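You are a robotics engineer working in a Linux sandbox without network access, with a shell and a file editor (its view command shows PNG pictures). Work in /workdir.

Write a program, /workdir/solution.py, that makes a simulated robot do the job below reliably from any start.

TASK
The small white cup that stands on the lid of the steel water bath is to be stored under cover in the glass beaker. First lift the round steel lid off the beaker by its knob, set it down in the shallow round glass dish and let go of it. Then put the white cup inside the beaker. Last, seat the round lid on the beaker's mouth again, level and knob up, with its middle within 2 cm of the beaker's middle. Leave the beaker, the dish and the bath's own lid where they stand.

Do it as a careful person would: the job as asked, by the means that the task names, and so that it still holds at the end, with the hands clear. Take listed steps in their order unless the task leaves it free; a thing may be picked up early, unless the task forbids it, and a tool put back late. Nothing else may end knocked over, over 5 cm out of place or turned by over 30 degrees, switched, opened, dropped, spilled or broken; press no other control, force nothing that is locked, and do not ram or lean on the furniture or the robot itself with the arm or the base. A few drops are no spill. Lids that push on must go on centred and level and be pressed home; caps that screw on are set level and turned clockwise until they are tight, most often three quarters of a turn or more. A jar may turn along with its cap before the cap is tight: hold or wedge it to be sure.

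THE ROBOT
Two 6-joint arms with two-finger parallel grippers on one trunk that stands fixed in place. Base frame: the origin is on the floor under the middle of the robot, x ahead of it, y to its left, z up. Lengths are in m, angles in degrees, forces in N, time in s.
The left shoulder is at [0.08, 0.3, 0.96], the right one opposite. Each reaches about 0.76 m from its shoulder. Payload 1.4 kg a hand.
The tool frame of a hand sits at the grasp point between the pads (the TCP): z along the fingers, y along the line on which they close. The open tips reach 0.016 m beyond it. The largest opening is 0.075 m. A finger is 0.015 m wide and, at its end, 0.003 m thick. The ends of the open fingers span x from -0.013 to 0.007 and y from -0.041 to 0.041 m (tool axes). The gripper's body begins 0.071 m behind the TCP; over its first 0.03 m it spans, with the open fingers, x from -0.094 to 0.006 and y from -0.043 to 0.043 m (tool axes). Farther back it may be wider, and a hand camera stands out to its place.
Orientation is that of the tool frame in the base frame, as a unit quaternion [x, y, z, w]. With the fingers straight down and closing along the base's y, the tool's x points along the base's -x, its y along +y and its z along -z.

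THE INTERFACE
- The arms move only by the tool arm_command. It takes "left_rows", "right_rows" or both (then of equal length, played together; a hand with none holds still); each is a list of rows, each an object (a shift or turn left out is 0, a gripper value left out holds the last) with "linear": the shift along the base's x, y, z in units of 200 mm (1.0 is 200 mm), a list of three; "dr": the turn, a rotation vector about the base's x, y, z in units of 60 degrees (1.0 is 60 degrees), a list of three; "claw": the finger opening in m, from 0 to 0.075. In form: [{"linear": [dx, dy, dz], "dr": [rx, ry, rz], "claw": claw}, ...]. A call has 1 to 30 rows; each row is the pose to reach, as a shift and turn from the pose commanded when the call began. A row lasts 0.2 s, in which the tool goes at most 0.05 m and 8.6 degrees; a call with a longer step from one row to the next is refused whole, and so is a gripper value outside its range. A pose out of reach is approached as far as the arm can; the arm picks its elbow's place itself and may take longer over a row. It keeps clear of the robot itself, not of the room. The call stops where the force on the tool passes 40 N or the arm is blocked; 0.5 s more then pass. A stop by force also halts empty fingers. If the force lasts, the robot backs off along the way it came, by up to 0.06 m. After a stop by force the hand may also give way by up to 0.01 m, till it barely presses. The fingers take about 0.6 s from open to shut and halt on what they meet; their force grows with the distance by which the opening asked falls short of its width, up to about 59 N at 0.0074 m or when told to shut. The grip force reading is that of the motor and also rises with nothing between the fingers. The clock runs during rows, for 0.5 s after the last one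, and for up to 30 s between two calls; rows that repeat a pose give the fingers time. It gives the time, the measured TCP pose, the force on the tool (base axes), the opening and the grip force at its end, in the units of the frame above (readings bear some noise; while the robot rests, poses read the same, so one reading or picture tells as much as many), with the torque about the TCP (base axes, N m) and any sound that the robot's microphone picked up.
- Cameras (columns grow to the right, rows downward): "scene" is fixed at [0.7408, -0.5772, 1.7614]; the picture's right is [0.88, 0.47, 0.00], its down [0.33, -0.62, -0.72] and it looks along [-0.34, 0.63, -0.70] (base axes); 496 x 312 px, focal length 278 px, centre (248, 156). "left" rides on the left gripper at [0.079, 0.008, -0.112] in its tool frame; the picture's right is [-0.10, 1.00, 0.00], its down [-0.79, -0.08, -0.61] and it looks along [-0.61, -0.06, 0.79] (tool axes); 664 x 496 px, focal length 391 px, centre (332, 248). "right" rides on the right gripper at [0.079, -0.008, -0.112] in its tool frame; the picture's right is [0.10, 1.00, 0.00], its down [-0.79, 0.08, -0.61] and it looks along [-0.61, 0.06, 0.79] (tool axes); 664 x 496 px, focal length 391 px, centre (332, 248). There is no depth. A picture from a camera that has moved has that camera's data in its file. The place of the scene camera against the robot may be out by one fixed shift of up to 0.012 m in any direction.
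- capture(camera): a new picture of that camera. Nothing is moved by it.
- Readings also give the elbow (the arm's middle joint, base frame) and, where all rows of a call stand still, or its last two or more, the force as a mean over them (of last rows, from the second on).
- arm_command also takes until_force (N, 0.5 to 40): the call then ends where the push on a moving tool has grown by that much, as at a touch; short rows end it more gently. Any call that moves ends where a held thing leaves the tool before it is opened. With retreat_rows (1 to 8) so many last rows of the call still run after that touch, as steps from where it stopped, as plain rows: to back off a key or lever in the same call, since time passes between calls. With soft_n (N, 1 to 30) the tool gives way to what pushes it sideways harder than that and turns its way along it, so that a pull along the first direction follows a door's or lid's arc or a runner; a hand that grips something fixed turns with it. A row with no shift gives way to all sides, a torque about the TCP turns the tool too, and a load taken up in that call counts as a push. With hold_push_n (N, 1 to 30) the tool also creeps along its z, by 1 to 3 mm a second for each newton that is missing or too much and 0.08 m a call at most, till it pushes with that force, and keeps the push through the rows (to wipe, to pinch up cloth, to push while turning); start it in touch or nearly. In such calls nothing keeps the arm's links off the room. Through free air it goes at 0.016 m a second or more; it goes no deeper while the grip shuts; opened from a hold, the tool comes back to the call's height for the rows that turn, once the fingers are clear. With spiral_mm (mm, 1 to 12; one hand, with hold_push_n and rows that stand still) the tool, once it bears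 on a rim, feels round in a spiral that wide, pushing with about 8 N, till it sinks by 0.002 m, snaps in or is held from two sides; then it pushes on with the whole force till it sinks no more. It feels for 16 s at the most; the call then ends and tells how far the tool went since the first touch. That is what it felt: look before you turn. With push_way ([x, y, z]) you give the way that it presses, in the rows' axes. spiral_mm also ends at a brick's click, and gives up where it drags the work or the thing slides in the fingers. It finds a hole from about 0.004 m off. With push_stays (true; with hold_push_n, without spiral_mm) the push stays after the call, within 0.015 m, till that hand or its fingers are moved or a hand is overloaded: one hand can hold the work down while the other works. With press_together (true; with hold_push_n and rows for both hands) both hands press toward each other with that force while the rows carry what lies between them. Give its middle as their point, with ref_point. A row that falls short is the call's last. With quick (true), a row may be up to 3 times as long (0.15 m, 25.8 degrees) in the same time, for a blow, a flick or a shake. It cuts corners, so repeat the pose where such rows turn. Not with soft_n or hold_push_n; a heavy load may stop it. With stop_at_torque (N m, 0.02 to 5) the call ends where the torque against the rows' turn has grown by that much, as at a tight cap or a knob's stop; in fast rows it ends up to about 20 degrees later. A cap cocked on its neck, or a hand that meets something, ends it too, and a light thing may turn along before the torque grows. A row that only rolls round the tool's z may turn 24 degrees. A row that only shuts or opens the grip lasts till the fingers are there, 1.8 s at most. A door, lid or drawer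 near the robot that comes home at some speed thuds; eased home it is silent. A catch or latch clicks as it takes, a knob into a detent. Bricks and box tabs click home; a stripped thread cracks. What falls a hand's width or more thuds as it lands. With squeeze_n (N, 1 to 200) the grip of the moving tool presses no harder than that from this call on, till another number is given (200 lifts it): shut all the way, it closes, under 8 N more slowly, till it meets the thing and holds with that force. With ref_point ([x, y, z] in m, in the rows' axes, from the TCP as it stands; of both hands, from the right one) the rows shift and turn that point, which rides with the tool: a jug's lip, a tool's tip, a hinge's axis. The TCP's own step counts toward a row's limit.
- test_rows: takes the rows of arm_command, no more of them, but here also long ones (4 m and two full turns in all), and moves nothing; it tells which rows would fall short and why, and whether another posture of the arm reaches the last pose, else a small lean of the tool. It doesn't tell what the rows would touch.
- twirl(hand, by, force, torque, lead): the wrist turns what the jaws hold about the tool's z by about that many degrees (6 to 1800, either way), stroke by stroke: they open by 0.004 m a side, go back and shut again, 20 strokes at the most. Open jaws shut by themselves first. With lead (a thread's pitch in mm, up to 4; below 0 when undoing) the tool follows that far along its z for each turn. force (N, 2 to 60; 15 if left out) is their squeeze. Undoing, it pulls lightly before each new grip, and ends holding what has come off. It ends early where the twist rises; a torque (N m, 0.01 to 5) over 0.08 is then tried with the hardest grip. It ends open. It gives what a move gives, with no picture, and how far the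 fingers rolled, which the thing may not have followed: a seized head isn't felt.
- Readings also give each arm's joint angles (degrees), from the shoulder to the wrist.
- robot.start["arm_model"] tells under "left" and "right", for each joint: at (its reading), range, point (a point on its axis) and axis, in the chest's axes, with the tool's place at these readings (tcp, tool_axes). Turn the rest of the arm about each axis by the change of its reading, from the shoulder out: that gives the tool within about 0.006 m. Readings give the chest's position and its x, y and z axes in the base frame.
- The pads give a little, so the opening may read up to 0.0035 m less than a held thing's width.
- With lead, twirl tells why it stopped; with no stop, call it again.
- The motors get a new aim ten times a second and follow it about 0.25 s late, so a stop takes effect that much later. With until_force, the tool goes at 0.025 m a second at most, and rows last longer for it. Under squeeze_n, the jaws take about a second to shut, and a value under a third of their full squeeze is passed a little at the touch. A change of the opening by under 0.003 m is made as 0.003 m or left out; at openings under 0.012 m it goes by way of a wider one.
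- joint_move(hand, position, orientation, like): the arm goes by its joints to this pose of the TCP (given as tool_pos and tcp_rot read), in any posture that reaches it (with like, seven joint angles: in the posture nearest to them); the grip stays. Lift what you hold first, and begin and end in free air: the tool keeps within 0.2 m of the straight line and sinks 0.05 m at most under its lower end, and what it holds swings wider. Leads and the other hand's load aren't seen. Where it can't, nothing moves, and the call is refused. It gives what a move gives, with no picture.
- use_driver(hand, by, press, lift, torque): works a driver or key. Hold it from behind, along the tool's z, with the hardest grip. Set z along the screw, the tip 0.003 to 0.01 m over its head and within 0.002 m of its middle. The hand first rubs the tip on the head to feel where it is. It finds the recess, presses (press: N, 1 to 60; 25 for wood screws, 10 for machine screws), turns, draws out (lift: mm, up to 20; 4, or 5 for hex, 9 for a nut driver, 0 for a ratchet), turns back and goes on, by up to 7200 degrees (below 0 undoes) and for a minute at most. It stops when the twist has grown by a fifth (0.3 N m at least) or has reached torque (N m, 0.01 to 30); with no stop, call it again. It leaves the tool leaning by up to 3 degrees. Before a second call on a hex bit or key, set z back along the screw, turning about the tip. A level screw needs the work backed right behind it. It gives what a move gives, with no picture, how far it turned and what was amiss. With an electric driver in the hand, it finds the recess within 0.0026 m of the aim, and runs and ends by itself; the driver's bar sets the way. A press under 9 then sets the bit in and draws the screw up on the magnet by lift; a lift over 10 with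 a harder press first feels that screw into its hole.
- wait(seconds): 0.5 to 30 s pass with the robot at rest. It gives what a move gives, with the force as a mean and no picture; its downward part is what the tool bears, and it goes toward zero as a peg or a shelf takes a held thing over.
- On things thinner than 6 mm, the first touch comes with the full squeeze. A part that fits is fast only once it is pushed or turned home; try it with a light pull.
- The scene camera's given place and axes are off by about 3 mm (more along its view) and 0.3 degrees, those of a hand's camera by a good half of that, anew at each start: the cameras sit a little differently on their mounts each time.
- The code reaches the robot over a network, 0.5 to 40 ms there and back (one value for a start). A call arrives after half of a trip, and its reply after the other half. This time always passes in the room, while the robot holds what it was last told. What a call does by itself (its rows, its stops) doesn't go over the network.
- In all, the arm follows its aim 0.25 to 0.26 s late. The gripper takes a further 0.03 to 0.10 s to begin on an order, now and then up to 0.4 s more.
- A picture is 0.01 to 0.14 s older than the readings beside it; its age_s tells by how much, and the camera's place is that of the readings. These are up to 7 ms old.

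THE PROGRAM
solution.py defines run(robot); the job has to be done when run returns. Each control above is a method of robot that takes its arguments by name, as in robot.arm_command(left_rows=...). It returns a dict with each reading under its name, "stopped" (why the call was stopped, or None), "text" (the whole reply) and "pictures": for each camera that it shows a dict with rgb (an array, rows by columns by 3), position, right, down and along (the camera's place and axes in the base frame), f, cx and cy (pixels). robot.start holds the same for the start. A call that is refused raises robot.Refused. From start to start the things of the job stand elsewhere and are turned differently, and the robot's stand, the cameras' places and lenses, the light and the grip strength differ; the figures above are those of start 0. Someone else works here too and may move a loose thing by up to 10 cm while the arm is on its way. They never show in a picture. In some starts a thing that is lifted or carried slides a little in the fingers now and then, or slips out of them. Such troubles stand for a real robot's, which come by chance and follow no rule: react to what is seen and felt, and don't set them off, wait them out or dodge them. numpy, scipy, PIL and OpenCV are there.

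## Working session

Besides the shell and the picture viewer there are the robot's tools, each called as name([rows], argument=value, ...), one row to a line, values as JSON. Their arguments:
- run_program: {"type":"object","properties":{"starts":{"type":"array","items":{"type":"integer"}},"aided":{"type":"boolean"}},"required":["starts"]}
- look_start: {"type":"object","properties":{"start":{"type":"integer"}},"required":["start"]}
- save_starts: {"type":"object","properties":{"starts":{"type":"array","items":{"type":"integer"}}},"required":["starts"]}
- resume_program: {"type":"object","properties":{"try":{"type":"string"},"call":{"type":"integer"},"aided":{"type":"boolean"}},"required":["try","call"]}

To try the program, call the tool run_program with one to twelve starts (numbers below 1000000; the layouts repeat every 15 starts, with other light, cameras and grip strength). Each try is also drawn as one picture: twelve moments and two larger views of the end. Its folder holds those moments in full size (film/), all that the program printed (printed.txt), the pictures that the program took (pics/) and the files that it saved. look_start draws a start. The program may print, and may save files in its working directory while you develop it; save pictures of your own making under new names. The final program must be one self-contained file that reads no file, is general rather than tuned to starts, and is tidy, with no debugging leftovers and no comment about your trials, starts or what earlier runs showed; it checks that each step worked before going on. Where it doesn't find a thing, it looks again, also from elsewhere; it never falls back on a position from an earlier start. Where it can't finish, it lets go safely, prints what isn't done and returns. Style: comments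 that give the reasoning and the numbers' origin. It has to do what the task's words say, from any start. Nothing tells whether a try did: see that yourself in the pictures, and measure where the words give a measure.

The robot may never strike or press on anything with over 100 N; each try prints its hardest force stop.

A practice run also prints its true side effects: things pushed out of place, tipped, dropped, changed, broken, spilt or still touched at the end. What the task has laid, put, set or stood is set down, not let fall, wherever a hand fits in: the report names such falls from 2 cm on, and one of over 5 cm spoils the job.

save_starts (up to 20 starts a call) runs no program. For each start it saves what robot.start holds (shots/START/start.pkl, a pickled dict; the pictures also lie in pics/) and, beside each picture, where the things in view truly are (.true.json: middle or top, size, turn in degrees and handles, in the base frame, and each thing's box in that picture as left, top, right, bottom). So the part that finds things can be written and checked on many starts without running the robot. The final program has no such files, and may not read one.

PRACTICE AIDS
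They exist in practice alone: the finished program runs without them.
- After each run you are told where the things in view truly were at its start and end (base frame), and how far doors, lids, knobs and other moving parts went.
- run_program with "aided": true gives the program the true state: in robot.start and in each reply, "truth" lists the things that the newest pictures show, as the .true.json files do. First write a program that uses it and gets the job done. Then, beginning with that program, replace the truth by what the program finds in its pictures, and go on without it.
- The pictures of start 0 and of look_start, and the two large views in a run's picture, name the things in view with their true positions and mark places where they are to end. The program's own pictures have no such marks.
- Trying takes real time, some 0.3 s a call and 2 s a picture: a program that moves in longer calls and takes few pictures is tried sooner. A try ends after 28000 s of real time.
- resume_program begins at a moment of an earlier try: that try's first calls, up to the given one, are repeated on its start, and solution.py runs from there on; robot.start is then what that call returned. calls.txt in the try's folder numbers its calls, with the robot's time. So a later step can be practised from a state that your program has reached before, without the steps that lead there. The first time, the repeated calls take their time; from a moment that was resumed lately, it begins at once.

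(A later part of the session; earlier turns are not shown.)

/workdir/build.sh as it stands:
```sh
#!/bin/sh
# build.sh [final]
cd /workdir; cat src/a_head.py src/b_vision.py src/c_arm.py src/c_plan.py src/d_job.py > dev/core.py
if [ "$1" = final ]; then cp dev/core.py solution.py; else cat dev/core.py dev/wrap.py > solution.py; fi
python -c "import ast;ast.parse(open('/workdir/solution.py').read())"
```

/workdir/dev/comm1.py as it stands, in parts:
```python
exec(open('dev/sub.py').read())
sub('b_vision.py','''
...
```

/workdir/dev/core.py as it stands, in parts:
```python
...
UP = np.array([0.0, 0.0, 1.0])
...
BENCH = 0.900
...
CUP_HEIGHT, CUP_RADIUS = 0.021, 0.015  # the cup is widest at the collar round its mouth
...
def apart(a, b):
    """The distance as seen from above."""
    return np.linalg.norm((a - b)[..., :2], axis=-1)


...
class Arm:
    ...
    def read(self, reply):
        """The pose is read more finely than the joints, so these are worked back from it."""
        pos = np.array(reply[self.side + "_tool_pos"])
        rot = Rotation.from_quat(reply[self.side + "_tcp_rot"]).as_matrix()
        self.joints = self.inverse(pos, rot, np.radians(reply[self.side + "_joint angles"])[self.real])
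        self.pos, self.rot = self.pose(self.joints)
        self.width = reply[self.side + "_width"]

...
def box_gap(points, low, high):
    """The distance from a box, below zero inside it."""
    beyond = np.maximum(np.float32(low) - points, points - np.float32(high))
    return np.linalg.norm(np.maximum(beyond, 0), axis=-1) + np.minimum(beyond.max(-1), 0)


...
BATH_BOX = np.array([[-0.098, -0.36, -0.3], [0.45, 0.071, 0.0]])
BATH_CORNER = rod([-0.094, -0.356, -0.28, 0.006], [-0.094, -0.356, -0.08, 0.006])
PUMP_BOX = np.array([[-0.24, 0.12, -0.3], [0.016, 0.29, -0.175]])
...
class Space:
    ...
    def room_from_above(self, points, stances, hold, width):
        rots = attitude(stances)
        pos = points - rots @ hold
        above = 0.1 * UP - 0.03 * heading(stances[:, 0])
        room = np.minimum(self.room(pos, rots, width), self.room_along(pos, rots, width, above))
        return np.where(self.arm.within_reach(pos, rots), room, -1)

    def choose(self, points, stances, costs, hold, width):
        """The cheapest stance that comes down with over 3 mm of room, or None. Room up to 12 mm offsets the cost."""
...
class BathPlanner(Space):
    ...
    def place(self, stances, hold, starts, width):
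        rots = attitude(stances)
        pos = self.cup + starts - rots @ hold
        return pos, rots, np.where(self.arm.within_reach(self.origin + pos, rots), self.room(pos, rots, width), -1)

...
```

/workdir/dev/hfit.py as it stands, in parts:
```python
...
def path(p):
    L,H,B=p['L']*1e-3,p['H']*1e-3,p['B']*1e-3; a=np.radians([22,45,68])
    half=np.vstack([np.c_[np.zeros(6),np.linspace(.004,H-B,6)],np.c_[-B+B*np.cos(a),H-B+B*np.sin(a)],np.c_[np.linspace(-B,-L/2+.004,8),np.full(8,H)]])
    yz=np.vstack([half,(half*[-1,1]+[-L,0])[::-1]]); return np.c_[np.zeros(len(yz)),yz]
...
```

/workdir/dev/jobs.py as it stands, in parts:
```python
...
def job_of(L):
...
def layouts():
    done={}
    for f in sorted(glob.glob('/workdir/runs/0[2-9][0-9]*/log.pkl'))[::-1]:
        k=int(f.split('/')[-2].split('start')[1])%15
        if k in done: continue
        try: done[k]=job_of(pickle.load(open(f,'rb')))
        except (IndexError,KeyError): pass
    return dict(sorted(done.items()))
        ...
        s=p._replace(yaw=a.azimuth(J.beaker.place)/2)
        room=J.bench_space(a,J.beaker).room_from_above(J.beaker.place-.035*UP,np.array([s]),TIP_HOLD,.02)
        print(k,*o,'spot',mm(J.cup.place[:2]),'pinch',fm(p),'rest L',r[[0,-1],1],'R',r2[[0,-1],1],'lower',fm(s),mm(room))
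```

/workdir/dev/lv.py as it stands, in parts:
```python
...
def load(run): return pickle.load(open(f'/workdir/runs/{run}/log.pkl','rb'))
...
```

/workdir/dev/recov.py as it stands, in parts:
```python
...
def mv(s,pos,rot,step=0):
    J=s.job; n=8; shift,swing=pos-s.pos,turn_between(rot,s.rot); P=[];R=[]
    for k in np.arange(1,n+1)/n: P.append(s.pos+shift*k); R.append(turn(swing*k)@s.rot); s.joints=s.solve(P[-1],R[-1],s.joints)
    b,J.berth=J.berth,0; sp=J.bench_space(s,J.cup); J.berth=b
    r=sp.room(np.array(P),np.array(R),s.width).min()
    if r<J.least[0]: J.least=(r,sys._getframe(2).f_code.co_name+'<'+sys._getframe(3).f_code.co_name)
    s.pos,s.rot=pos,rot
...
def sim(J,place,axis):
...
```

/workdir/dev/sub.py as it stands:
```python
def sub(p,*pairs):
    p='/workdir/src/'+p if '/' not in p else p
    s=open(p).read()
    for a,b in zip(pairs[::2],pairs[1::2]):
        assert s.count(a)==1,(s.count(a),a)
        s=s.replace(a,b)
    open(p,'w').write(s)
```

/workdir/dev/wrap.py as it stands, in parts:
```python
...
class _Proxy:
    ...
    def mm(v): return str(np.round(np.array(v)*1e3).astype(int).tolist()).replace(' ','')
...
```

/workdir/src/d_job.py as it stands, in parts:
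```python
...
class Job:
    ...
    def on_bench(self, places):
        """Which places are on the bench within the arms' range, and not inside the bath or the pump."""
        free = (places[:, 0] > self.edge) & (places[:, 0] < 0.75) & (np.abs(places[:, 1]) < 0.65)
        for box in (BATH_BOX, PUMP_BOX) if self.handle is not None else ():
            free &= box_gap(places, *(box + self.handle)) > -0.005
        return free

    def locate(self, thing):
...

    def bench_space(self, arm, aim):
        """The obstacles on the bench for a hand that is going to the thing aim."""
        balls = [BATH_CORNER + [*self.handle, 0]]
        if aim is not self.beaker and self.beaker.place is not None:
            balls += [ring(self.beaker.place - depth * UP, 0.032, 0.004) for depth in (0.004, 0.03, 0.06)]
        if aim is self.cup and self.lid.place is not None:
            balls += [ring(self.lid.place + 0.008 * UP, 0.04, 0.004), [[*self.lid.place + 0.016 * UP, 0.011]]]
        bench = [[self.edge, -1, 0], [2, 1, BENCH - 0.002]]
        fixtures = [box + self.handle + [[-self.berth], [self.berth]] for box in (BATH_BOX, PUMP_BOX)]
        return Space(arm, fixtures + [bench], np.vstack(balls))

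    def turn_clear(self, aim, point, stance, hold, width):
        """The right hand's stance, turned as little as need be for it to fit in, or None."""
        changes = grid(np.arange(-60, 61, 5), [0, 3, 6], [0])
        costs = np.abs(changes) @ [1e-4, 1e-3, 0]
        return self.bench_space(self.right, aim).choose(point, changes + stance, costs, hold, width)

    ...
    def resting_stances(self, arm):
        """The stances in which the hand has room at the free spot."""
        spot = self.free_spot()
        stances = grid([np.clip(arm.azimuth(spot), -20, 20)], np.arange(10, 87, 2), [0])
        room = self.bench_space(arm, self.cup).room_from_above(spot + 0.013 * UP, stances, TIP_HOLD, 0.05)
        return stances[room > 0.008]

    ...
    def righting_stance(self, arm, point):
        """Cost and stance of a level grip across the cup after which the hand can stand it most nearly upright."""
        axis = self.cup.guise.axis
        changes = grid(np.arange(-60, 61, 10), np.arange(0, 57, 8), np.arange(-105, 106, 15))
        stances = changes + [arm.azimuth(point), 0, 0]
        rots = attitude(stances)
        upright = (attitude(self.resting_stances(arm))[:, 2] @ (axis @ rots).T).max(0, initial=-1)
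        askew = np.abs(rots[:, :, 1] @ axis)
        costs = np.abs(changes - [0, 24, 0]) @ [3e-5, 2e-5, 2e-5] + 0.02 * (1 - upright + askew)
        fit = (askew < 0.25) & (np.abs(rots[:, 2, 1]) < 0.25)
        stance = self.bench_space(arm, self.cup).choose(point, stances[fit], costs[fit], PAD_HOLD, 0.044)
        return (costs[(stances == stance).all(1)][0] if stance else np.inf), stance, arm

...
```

```bash
cd /workdir && python dev/lv.py 042_start121 | grep -v " search " | awk 'NR<=140' | cut -c1-170
```

```text
14s #13 calib right [-3.19, -0.06, -2.63] [3.8357, 0.0667, -5.0151]
14s #13 edge 0.364
23s #22 calib left [2.06, 0.06, 2.12] [1.3829, 1.6393, 1.1835]
23s #22 handle 0.13 chg [17.1,-1.0,-2.2] err [-7.9,-1.0,-2.2] true cup [0.0,0.0,0.0] 0
23s #22 handle 0.11 chg [18.5,6.5,-2.0] err [-6.5,6.5,-2.0] true cup [0.0,0.0,0.0] 0
23s #22 handle 0.11 chg [25.1,0.2,-3.1] err [0.1,0.2,-3.1] true cup [0.0,0.0,0.0] 0
23s #22 choose right [7, 32, 0] take_lid
36s #23 right claw 0.05 -> 0.0499 0.0
37s #25 track LID 0.46 err [-5.3,-2.0,3.8] chg [-6.8,-2.8,2.6]
39s #27 track LID 0.47 err [1.3,-0.2,-0.2] chg [6.6,1.8,-3.9]
41s #30 track LID 0.45 err [0.8,-0.3,1.2] chg [-0.5,-0.1,1.4]
43s #31 right claw 0.0 -> 0.0194 21.2
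48s #35 fit_held LID 0.41 err [0.4,-0.9,1.4] tilt [0.3 0.0] slid [0.0,-0.6,-0.1]
48s #35 track DISH 0.59 err [0.9,-1.4,-0.5] chg [0.3,0.5,2.9]
52s #38 right claw 0.04 -> 0.0403 0.1
54s #40 track LID 0.32 err [2.1,-1.9,-0.1] chg [1.2,-1.5,1.4]
54s #40 fit_held LID 0.33 err [4.1,-2.3,-3.6] tilt [2.4 0.7] slid [2.0,-0.4,-3.5]
57s #43 handle 0.19 chg [6.4,-0.1,-0.3] err [1.3,1.7,-2.7] true cup [0.0,0.0,0.0] 0
60s #45 handle 0.30 chg [0.9,0.0,0.1] err [2.3,1.8,-2.6] true cup [0.0,0.0,0.0] 0
60s #45 track CUP_FRO 0.49 err [1.6,0.9,-1.2] chg [-3.3,-0.7,1.4]
60s #45 plan [1,-1,0] [-24, 86, 4] 0.037 start [6,-3,11] way [-46,20,80] stroke None room 10
62s #46 left claw 0.037 -> 0.0371 0.1
75s #57 left claw 0.0 -> 0.0293 7.4
91s #68 left claw 0.05 -> 0.0502 0.1
93s #69 choose right [0, 19, 0] pinch_stance
94s #70 right claw 0.019 -> 0.0194 0.1
108s #78 track CUP_FRO 0.60 err [3.2,1.3,-0.7] chg [2.2,0.3,-0.7]
110s #81 track CUP_FRO -0.05 err [-64.8,-17.0,0.1] chg [-3.1,-1.3,0.8]
110s #81 track CUP_FRO -0.05 err [-64.8,-17.0,0.1] chg [-3.1,-1.3,0.8]
110s #81 TROUBLE the cup has been moved spot<approach<pinch_cup
113s #82 choose right None pinch_stance
113s #82 choose right None shift_cup
113s #82 choose left None shift_cup
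113s #82 TROUBLE no hand fits in to the cup doubt<shift_cup<stow_cup
205s #117 choose right None shift_cup
205s #117 choose left None shift_cup
205s #117 TROUBLE no hand fits in to the cup doubt<shift_cup<stow_cup
298s #153 choose right None shift_cup
298s #153 choose left None shift_cup
298s #153 TROUBLE no hand fits in to the cup doubt<shift_cup<stow_cup
403s #189 choose right None shift_cup
403s #189 choose left None shift_cup
403s #189 TROUBLE no hand fits in to the cup doubt<shift_cup<stow_cup
514s #225 TROUBLE the cup is not found locate<find_cup_on_bench<stow_cup
609s #261 choose right None shift_cup
609s #261 choose left None shift_cup
609s #261 TROUBLE no hand fits in to the cup doubt<shift_cup<stow_cup
683s #297 choose right None pinch_stance
683s #297 choose right [4, 56, 0] shift_cup
683s #297 choose left [3, 56, 0] shift_cup
714s #298 right claw 0.044 -> 0.0444 0.0
723s #303 track CUP_FRO 0.52 err [10.0,3.0,0.9] chg [4.0,9.5,8.8]
725s #305 track CUP_FRO 0.38 err [7.9,3.3,2.4] chg [-2.1,0.3,1.4]
731s #309 right claw 0.0 -> 0.0293 7.6
740s #316 right claw 0.05 -> 0.0502 0.0
742s #317 choose right [0, 19, 0] pinch_stance
745s #318 right claw 0.019 -> 0.0191 0.0
747s #320 track CUP_FRO 0.65 err [3.0,1.0,-1.3] chg [-5.0,-1.0,-1.3]
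751s #325 track CUP_FRO 0.59 err [1.3,0.8,0.7] chg [-1.7,-0.2,2.0]
753s #328 track CUP_FRO 0.60 err [1.6,1.8,-0.4] chg [0.3,1.0,-1.1]
760s #334 right claw 0.003 -> 0.0075 34.6
766s #339 fit_held CUP_FRO 0.57 err [-0.9,-0.2,2.5] tilt [-0.2 -1.9] slid [-5.5,-1.1,4.4]
766s #339 track BEAKER 0.76 err [-0.6,-1.8,1.1] chg [-1.0,-1.6,1.1]
774s #345 right claw 0.0125 -> 0.0125 0.1
776s #348 track BEAKER 0.72 err [-0.7,-1.4,0.8] chg [-0.1,0.4,-0.4]
776s #348 fit_held CUP_FRO -0.04 err [-4.0,2.2,108.1] tilt [14.3 -0.2] slid [-6.2,0.6,8.9]
778s #349 choose right [-7, 32, 0] take_lid
779s #350 right claw 0.05 -> 0.0505 0.0
785s #355 track LID 0.38 err [1.1,-1.5,0.1] chg [-0.9,0.3,0.1]
789s #359 track LID 0.32 err [1.3,0.4,0.3] chg [0.2,2.0,0.3]
791s #360 right claw 0.0 -> 0.0194 21.1
796s #364 fit_held LID 0.46 err [1.7,0.8,0.6] tilt [0.1 0.9] slid [1.0,-1.2,-0.2]
796s #364 track BEAKER 0.82 err [-0.4,-0.1,0.8] chg [0.3,1.3,0.1]
800s #368 right claw 0.04 -> 0.0403 0.1
802s #370 track COVERED 0.54 err [2.5,1.5,0.7] chg [0.8,0.6,-0.1]
802s #370 fit_held LID 0.49 err [-1.6,0.6,3.1] tilt [-3.1 -0.2] slid [-4.1,-0.9,2.4]
```

```bash
cd /workdir && cat > dev/q1.py <<'E'
import sys; sys.path.insert(0,'/workdir/dev')
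from jobs import *
for run in ('042_start116','042_start121'):
    L=load(run); J=job_of(L); last=None
    print(run,'edge',J.edge,'handle',mm(J.handle),'bath front',J.handle[0]-.098,'bath y',J.handle[1]-.36,J.handle[1]+.071,'beaker',mm(J.beaker.place),'dish',mm(J.dish.place))
    for e in L:
        if e[0]=='view':
            t=e[3].get('small white cup')
            if t:
                c=np.round(t['centre'],3).tolist()
                if c!=last: print('  ',e[5],c,t['tilt'])
                last=c
    for e in L:
        if e[0]=='search' and e[2]=='CUP_FROM_ABOVE' and e[4][1]>.28:
            v=L[e[1]]; print('   search',round(v[5]),round(e[4][1],2),mm(e[4][0]),e[5])
E
python dev/q1.py
```

```text
042_start116 edge 0.312 handle [544.4,255.6,1183.5] bath front 0.44637352248549467 bath y -0.10438994272211483 0.32661005727788517 beaker [418.7,-172.5,994.7] dish [433.0,-406.4,913.4]
   13.4 [0.569, 0.285, 1.198] 0
   113.2 [0.407, -0.052, 0.911] 0
   125.0 [0.432, -0.066, 0.911] 0
   706.0 [0.361, -0.015, 0.911] 0
   724.2 [0.42, -0.166, 1.037] 2
   736.1 [0.429, -0.175, 0.915] 0
   search 113 0.55 [408.2,-56.7,897.4] spot<approach<pinch_cup
   search 125 0.58 [439.1,-64.5,899.7] spot<approach<shift_cup
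   search 580 0.47 [433.2,-65.8,895.0] seek<locate<find_cup_on_bench
   search 682 0.34 [433.8,-67.2,901.5] spot<approach<shift_cup
042_start121 edge 0.364 handle [596.3,301.7,1184.3] bath front 0.4983212258694304 bath y -0.05826378871819765 0.37273621128180234 beaker [465.5,-187.5,995.7] dish [474.9,-406.4,913.5]
   14.0 [0.619, 0.335, 1.198] 0
   107.6 [0.413, -0.021, 0.911] 0
   110.5 [0.478, -0.004, 0.911] 0
   746.9 [0.406, -0.022, 0.911] 0
   766.0 [0.459, -0.189, 1.035] 1
   776.5 [0.466, -0.201, 0.915] 0
   search 110 0.56 [489.7,-1.5,895.4] spot<approach<pinch_cup
   search 626 0.3 [486.6,6.1,891.2] seek<locate<find_cup_on_bench
   search 648 0.36 [484.0,-10.4,892.1] seek<locate<find_cup_on_bench
   search 674 0.33 [484.9,-12.0,891.6] seek<locate<find_cup_on_bench
   search 683 0.3 [486.8,-10.6,890.2] seek<locate<find_cup_on_bench
```

View /workdir/runs/042_start121/film.png

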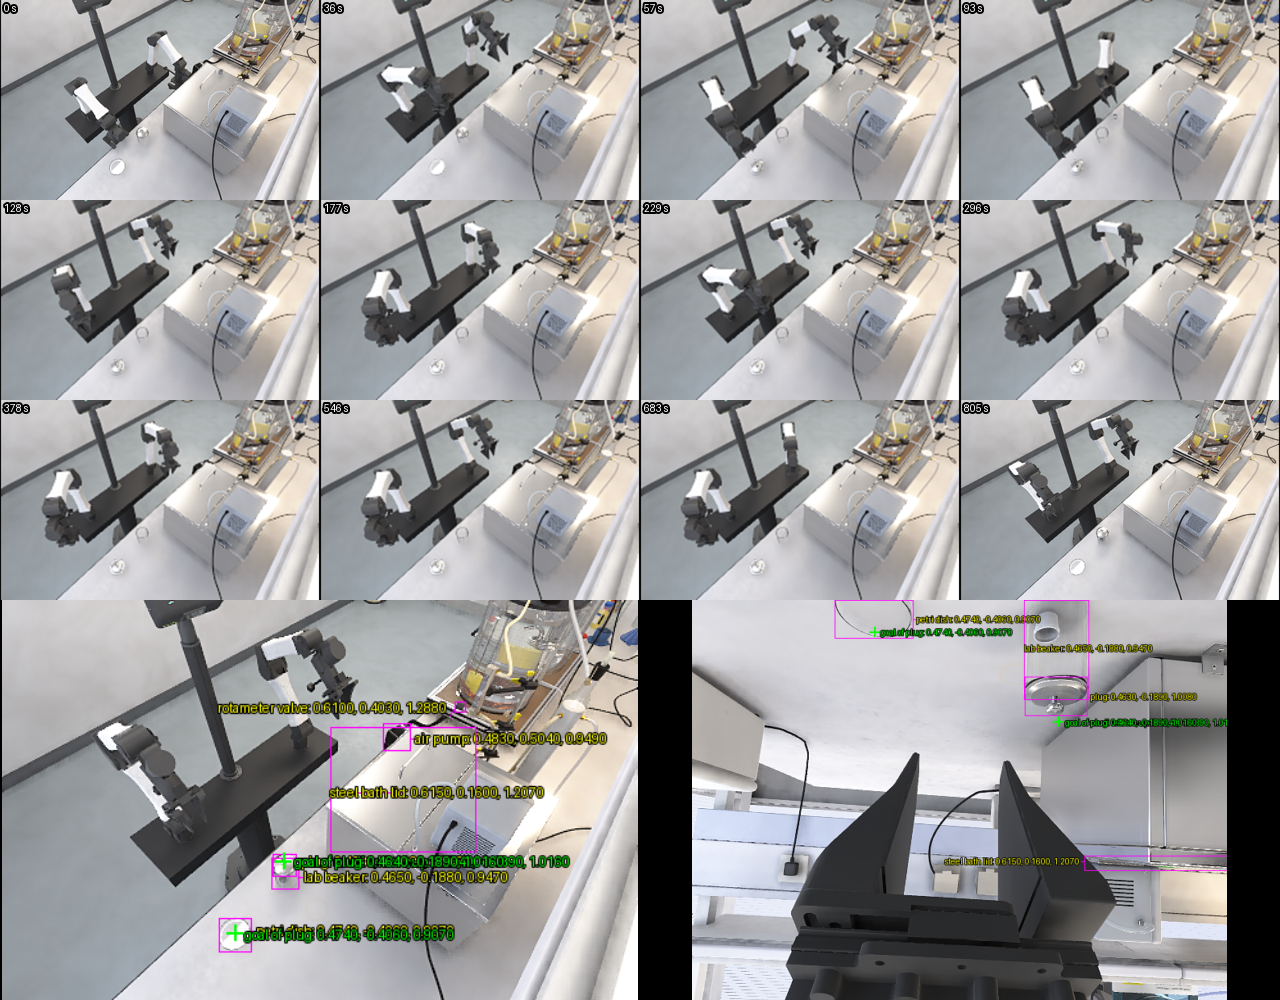

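```bash
cd /workdir && cat > dev/q2.py <<'E'
import sys; sys.path.insert(0,'/workdir/dev')
from recov import *
Js=layouts()
for k in (11,1,7,5):
    J=Js[k]; front=J.handle[0]-.098; right=J.handle[1]-.36
    print('layout',k,'edge',J.edge,'front',round(front,3),'right',round(right,3),'beaker',mm(J.beaker.place[:2]))
    for y in np.arange(-.12,.21,.04):
        row=''
        for g in (.005,.010,.015,.020,.025,.035,.05):
            p=np.array([front-g,y,BENCH+.01])
            if apart(p,J.beaker.place)<.048: row+=' ---'; continue
            r,o=sim(J,p,UP); row+=' %s%+d'%('k' if r else 'X',min(9,J.least[0]*1e3))+('' if o else 'p')
        print('  y%.2f'%y,row,flush=True)
E
time python dev/q2.py
```

```text
layout 11 edge 0.312 front 0.446 right -0.104 beaker [418.7,-172.5]
  y-0.12  X+9 X+9 X+9 X+9 X+9 k+3 k+2
  y-0.08  X+9 X+9 k+2 k+6 k+9 k+9 k+9
  y-0.04  X+9 X+9 k+7 k+9 k+9 k+9 k+9
  y0.00  X+9 X+9 k+8 k+9 k+9 k+9 k+9
  y0.04  X+9 X+9 k+7 k+9 k+9 k+9 k+9
  y0.08  X+9 X+9 k+9 k+9 k+9 k+9 k+9
  y0.12  X+9 X+9 k+7 k+9 k+9 k+9 k+9
  y0.16  X+9 X+9 k+8 k+9 k+9 k+9 k+9
  y0.20  X+9 X+9 k+7 k+9 k+9 k+9 k+9
layout 1 edge 0.364 front 0.498 right -0.058 beaker [465.5,-187.5]
  y-0.12  X+9 k+3 k+4 k+2 k+3 k+6 k+8
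  y-0.08  X+9 k+1 k+4 k+7 k+9 k+9 k+9
  y-0.04  X+9 X+9 k+4 k+3 k+9 k+9 k+9
  y0.00  X+9 X+9 k+7 k+9 k+9 k+9 k+9
  y0.04  X+9 X+9 k+8 k+9 k+9 k+9 k+9
  y0.08  X+9 X+9 k+8 k+9 k+9 k+9 k+9
  y0.12  X+9 X+9 k+7 k+9 k+9 k+9 k+9
  y0.16  X+9 X+9 k+8 k+9 k+9 k+9 k+9
  y0.20  X+9 X+9 k+7 k+9 k+9 k+9 k+9
layout 7 edge 0.362 front 0.499 right -0.154 beaker [513.5,-389.1]
  y-0.12  X+9 X+9 k+2 k+5 k+9 k+9 k+9
  y-0.08  X+9 X+9 k+8 k+9 k+9 k+9 k+9
  y-0.04  X+9 X+9 k+8 k+9 k+9 k+9 k+9
  y0.00  X+9 X+9 k+7 k+9 k+9 k+9 k+9
  y0.04  X+9 X+9 k+8 k+9 k+9 k+9 k+9
  y0.08  X+9 X+9 k+8 k+9 k+9 k+9 k+9
  y0.12  X+9 X+9 k+7 k+9 k+9 k+9 k+9
  y0.16  X+9 X+9 k+8 k+9 k+9 k+9 k+9
  y0.20  X+9 X+9 k+7 k+9 k+9 k+9 k+9
layout 5 edge 0.314 front 0.444 right 0.037 beaker [529.3,-106.6]
  y-0.12  k+9p k+9p k+9p k+9p k+9p k+9p k+9p
  y-0.08  k+9p k+9p k+9p k+9p k+9p k+9p k+9p
  y-0.04  k+9p k+9p k+9p k+9p k+9p k+9p k+9p
  y0.00  k+9 k+9 k+9 k+9 k+9 k+9p k+9p
  y0.04  k+4 k+2 k+4 k+6 k+9 k+9 k+9
  y0.08  X+9 X+9 k+7 k+9 k+9 k+9 k+9
  y0.12  X+9 X+9 k+7 k+9 k+9 k+9 k+9
  y0.16  X+9 X+9 k+8 k+9 k+9 k+9 k+9
  y0.20  X+9 X+9 k+7 k+9 k+9 k+9 k+9
real	7m31.035s
user	7m29.149s
sys	0m1.856s
```

```bash
cd /workdir && cat > dev/e1.py <<'E'
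exec(open('dev/sub.py').read())
sub('d_job.py','''        """Which places are on the bench within the arms' range, and not inside the bath or the pump."""
        free = (places[:, 0] > self.edge) & (places[:, 0] < 0.75) & (np.abs(places[:, 1]) < 0.65)
        for box in (BATH_BOX, PUMP_BOX) if self.handle is not None else ():
            free &= box_gap(places, *(box + self.handle)) > -0.005
        return free
''','''        """Which places are on the bench within the arms' range, short of the pump, which shuts off its left end.

        A look from afar may be 12 mm off, so a thing that stands against the bath may seem to be that far inside it.
        """
        free = (places[:, 0] > self.edge) & (places[:, 0] < 0.75) & (np.abs(places[:, 1]) < 0.65)
        if self.handle is not None:
            local = places - self.handle
            free &= (box_gap(local, *BATH_BOX) > -0.005) & (local[:, 1] < PUMP_BOX[0, 1])
        return free
'''.replace('''

        A look from afar may be 12 mm off, so a thing that stands against the bath may seem to be that far inside it.
        """''','"""'))
sub('d_job.py','''    def bench_space(self, arm, aim):
        """The obstacles on the bench for a hand that is going to the thing aim."""
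        balls = [BATH_CORNER + [*self.handle, 0]]
''','''    def bench_space(self, arm, aim, point):
        """The obstacles on the bench for a hand that is going to a point on the axis of the thing aim.

        A cup that stands against the bath may seem to reach into its wall. The hand shares the error of that look,
        so the wall is then taken to be 3 mm behind the cup.
        """
        overlap = max(0.0, CUP_RADIUS + 0.003 - box_gap(point - self.handle, *BATH_BOX))
        balls = [BATH_CORNER + [*self.handle, -overlap]]
''')
sub('d_job.py','''        fixtures = [box + self.handle + [[-self.berth], [self.berth]] for box in (BATH_BOX, PUMP_BOX)]
''','''        fixtures = [box + self.handle + np.array([[-1], [1]]) * (self.berth - overlap) for box in (BATH_BOX, PUMP_BOX)]
''')
sub('d_job.py','self.bench_space(self.right, aim).choose(','self.bench_space(self.right, aim, point).choose(')
sub('d_job.py','self.bench_space(arm, self.cup).room_from_above(','self.bench_space(arm, self.cup, spot).room_from_above(')
sub('d_job.py','self.bench_space(arm, self.cup).choose(','self.bench_space(arm, self.cup, point).choose(')
E
python dev/e1.py && ./build.sh && sed -i 's/J.bench_space(s,J.cup)/J.bench_space(s,J.cup,np.array([0,0,1.]))/' dev/recov.py && sed -i 's/J.bench_space(a,J.beaker)/J.bench_space(a,J.beaker,J.beaker.place)/' dev/jobs.py && awk 'length>120' src/*.py
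cat > dev/q2.py <<'E'
import sys; sys.path.insert(0,'/workdir/dev')
from recov import *
Js=layouts()
for k in eval(sys.argv[1]):
    J=Js[k]; front=J.handle[0]-.098; right=J.handle[1]-.36
    print('layout',k,'edge',J.edge,'front',round(front,3),'right',round(right,3),'beaker',mm(J.beaker.place[:2]))
    for y in (-.12,-.10,-.08,-.06,0):
        row=''
        for g in (0,.008,.015,.025,.04):
            p=np.array([front-g,y,BENCH+.01])
            if apart(p,J.beaker.place)<.048: row+=' ---'; continue
            r,o=sim(J,p,UP); row+=' %s%+d'%('k' if r else 'X',min(9,J.least[0]*1e3))+('' if o else 'p')
        print('  y%.2f'%y,row,flush=True)
E
(python dev/q2.py [11] > dev/o1.txt &  python dev/q2.py [1] > dev/o2.txt; wait); cat dev/o1.txt dev/o2.txt
```

```text
layout 11 edge 0.312 front 0.446 right -0.104 beaker [418.7,-172.5]
  y-0.12  X+9 X+9 X+9 X+9 k+1
  y-0.10  k-8 k-1 k+5 k+5 k+6
  y-0.08  k-9 k-3 k+2 k+9 k+9
  y-0.06  k-6 k+1 k+8 k+9 k+9
  y0.00  k-6 k+1 k+8 k+9 k+9
layout 1 edge 0.364 front 0.498 right -0.058 beaker [465.5,-187.5]
  y-0.12  X+9 k+3 k+4 k+3 k+8
  y-0.10  k+2 k+5 k+7 k+9 k+9
  y-0.08  X+9 k+2 k+4 k+9 k+9
  y-0.06  k-1 k+6 k+4 k+9 k+9
  y0.00  k-7 k+0 k+7 k+9 k+9
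```

```bash
cd /workdir && python dev/resume.py 042_start121 81 "J.cup.guise=LOW_CUP; J.cup.place=np.array([.4897,-.0015,.8954]); J.withdraw()" && tail -20 solution.py | cut -c1-150
```

```text
_run=run
def run(robot):
    _patch()
    try: _run(_Proxy(robot))
    finally: _pk.dump(_LOG,open('log.pkl','wb'))

_ST={'stopped': None, 'clock': 0.0, 'left_tool_pos': [0.3072, 0.3006, 0.8844], 'left_tcp_rot': [0.003, 1.0, 0.004, 0.003], 'left_wrist_force': [-0.5, 
def _run(robot):
    class R0: start=_ST
    J=Job(R0)
    for a,eye,off,anchor in zip((J.left,J.right),[[0.08114845273844658, 0.008457272993917365, -0.1113442103041829], [0.08194548845432856, -0.008744351
        a.robot=robot; a.eye,a.offset,a.anchor=map(np.array,(eye,off,anchor)); a.read(robot.start)
        y,p,r=Rotation.from_matrix(a.rot).as_euler('ZYZ',degrees=True); a.stance=Stance(y,180-p,r) if p<175 else Stance(0,0)
    J.edge=0.364; J.handle=np.array([0.5963212258694304, 0.30173621128180234, 1.1842992471027094]); J.beaker.place=np.array([0.465479339060469, -0.187
    J.lid.place=at_height(J.dish.place,GLASS_FLOOR); J.lid.guise=LOW_LID
    J.cup.guise=LOW_CUP; J.cup.place=np.array([.4897,-.0015,.8954]); J.withdraw()
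    for step in [(J.stow_cup,12),(J.cover,5)]:
        if not J.attempt(*step): print('NOT DONE'); break
    else: print('done')
    for step in (J.withdraw, J.let_go, J.stand_clear): J.attempt(step, 3)
```

resume_program(try="042_start121", call=81, aided=true)

```text
start 121: the program ran to its end; ended at 197 s after 71 calls; force stops 0; side effects: none; picture: runs/043_start121/film.png
truly, at the start (base frame, m): plug middle [0.464, -0.189, 1.008], turned -140.0 degrees; petri dish middle [0.474, -0.405, 0.907], turned 120.0 degrees; small white cup middle [0.619, 0.335, 1.198], turned -90.0 degrees; lab beaker middle [0.465, -0.188, 0.947], turned -139.0 degrees; air pump middle [0.483, 0.504, 0.949], turned -15.0 degrees; outer rig lead middle [0.384, 0.697, 0.781]; inner rig lead middle [0.387, 0.722, 0.779]
truly, at the end (base frame, m): plug middle [0.461, -0.189, 1.008], turned -139.0 degrees; petri dish middle [0.474, -0.404, 0.907], turned 120.0 degrees; lab beaker middle [0.465, -0.188, 0.947], turned -140.0 degrees; air pump middle [0.483, 0.504, 0.949], turned -15.0 degrees; steel bath lid middle [0.615, 0.16, 1.207], turned -90.0 degrees; rotameter valve middle [0.61, 0.403, 1.288], turned to 0.0 degrees (shut 0.0, open 270.0)
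truly, parts that move: rotameter valve turns from 0 (shut) to 270 (open) degrees: 0 at the start, 0 to 0 on the way, 0 at the end
done
```

```bash
cd /workdir && python dev/lv.py 043_start121 | grep -v " search " | cut -c1-150 | head -20; python dev/resume.py 042_start116 84 "J.cup.guise=LOW_CUP; J.cup.place=np.array([.4391,-.0645,.8997]); J.withdraw()"
```

```text
113s #1 choose right None pinch_stance
113s #1 choose right [4, 56, 0] shift_cup
113s #1 choose left [-5, 56, 0] shift_cup
115s #2 right claw 0.044 -> 0.0444 0.0
119s #6 track CUP_FRO 0.60 err [11.1,2.5,0.5] chg [-0.6,-0.0,5.1]
122s #9 track CUP_FRO 0.39 err [9.1,2.8,1.9] chg [-2.0,0.3,1.4]
126s #12 right claw 0.0 -> 0.029 7.0
136s #19 right claw 0.05 -> 0.0502 0.0
138s #20 choose right [0, 19, 0] pinch_stance
140s #21 right claw 0.019 -> 0.0191 0.2
143s #23 track CUP_FRO 0.64 err [3.0,0.9,-0.8] chg [-6.0,-2.1,-0.8]
144s #25 track CUP_FRO 0.57 err [1.1,1.0,1.0] chg [-1.9,0.1,1.8]
146s #28 track CUP_FRO 0.58 err [2.6,1.5,-0.3] chg [1.4,0.5,-1.3]
148s #30 track CUP_FRO 0.56 err [2.7,0.8,-0.2] chg [0.1,-0.7,0.1]
152s #34 right claw 0.003 -> 0.0058 9.3
158s #39 fit_held CUP_FRO 0.60 err [-0.1,-1.0,3.4] tilt [-4.7 -1.0] slid [-1.7,0.1,3.5]
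158s #39 track BEAKER 0.76 err [-0.3,-1.7,1.2] chg [-0.8,-2.1,0.5]
166s #45 right claw 0.012 -> 0.0119 0.0
169s #48 track BEAKER 0.70 err [-1.6,-0.5,1.3] chg [-1.2,1.2,0.1]
169s #48 fit_held CUP_FRO -0.03 err [-13.6,0.5,92.3] tilt [15.5  1.6] slid [-11.7,0.5,-5.0]
```

resume_program(try="042_start116", call=84, aided=true)

```text
start 116: the program ran to its end; ended at 212 s after 65 calls; force stops 0; side effects: none; picture: runs/044_start116/film.png
truly, at the start (base frame, m): plug middle [0.419, -0.167, 1.008], turned 99.0 degrees; petri dish middle [0.433, -0.401, 0.907], turned 38.0 degrees; small white cup middle [0.569, 0.285, 1.198], turned -90.0 degrees; lab beaker middle [0.419, -0.169, 0.947], turned 99.0 degrees; air pump knob middle [0.418, 0.453, 1.004], turned to 0.0 degrees (shut 0.0, open 270.0); air pump middle [0.433, 0.454, 0.949], turned -15.0 degrees; steel bath lid middle [0.565, 0.11, 1.207], turned -90.0 degrees; rotameter valve middle [0.56, 0.353, 1.288], turned to 0.0 degrees (shut 0.0, open 270.0); lower boss thumb screw middle [0.652, 0.438, 1.114], turned to -0.0 degrees (shut 0.0, open 180.0); lower boss wing screw middle [0.673, 0.435, 1.151], turned to 0.0 degrees (shut 0.0, open 180.0); centre boss thumb screw middle [0.652, 0.438, 1.226], turned to -0.0 degrees (shut 0.0, open 180.0); beige supply hose middle [0.7, 0.437, 1.125]; outer rig lead middle [0.334, 0.647, 0.781]; beige pump hose middle [0.611, 0.587, 0.913]
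truly, at the end (base frame, m): plug middle [0.419, -0.167, 1.008], turned 115.0 degrees; petri dish middle [0.433, -0.401, 0.907], turned 38.0 degrees; lab beaker middle [0.419, -0.169, 0.947], turned 99.0 degrees; air pump knob middle [0.418, 0.453, 1.004], turned to 0.0 degrees (shut 0.0, open 270.0); air pump middle [0.433, 0.454, 0.949], turned -15.0 degrees; rotameter valve middle [0.56, 0.353, 1.288], turned to 0.0 degrees (shut 0.0, open 270.0); steel bath lid middle [0.565, 0.11, 1.207], turned -90.0 degrees; lower boss thumb screw middle [0.652, 0.438, 1.114], turned to -0.0 degrees (shut 0.0, open 180.0); centre boss thumb screw middle [0.652, 0.438, 1.226], turned to -0.0 degrees (shut 0.0, open 180.0); lower boss wing screw middle [0.673, 0.435, 1.151], turned to 0.0 degrees (shut 0.0, open 180.0)
truly, parts that move: air pump knob turns from 0 (shut) to 270 (open) degrees: 0 at the start, 0 to 0 on the way, 0 at the end; rotameter valve turns from 0 (shut) to 270 (open) degrees: 0 at the start, 0 to 0 on the way, 0 at the end; lower boss thumb screw turns from 0 (shut) to 180 (open) degrees: -0 at the start, -0 to -0 on the way, -0 at the end; lower boss wing screw turns from 0 (shut) to 180 (open) degrees: 0 at the start, 0 to 0 on the way, 0 at the end; centre boss thumb screw turns from 0 (shut) to 180 (open) degrees: -0 at the start, -0 to -0 on the way, -0 at the end; upper boss thumb screw turns from 0 (shut) to 180 (open) degrees: -0 at the start, -0 to -0 on the way, -0 at the end; centre boss wing screw turns from 0 (shut) to 180 (open) degrees: 0 at the start, 0 to 0 on the way, 0 at the end; warming bath switch turns from -10 (shut) to 10 (open) degrees: 10 at the start, 10 to 10 on the way, 10 at the end
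done
```

```bash
cd /workdir && cp -r src dev/src_v45 && ./build.sh final && python -c "import ast;ast.parse(open('solution.py').read())" && wc solution.py && tail -12 solution.py && grep -n "open(\|pickle\|truth\|import " solution.py; grep -l slipped runs/042_*/printed.txt; python -m pyflakes solution.py 2>&1 | head
```

```text
 1464 10085 78685 solution.py


def run(robot):
    job = Job(robot)
    steps = [(job.survey_bench, 2, "find the beaker"), (job.survey_bath, 2, "find the bath's lid"),
             (job.uncover, 8, "set the lid down in the dish"), (job.stow_cup, 12, "put the cup in the beaker"),
             (job.cover, 8, "seat the lid on the beaker")]
    while steps and job.attempt(*steps[0][:2]):
        steps.pop(0)
    for step in (job.withdraw, job.let_go, job.stand_clear):
        job.attempt(step, 3)
    print("Not done: %s." % "; ".join(what for _, _, what in steps) if steps else "Done: the cup is under cover.")
17:from collections import namedtuple
18:from itertools import chain, islice, tee
20:import cv2
21:import numpy as np
22:from scipy.spatial.distance import cdist
23:from scipy.spatial.transform import Rotation
runs/042_start111/printed.txt
python3.13: No module named pyflakes
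```

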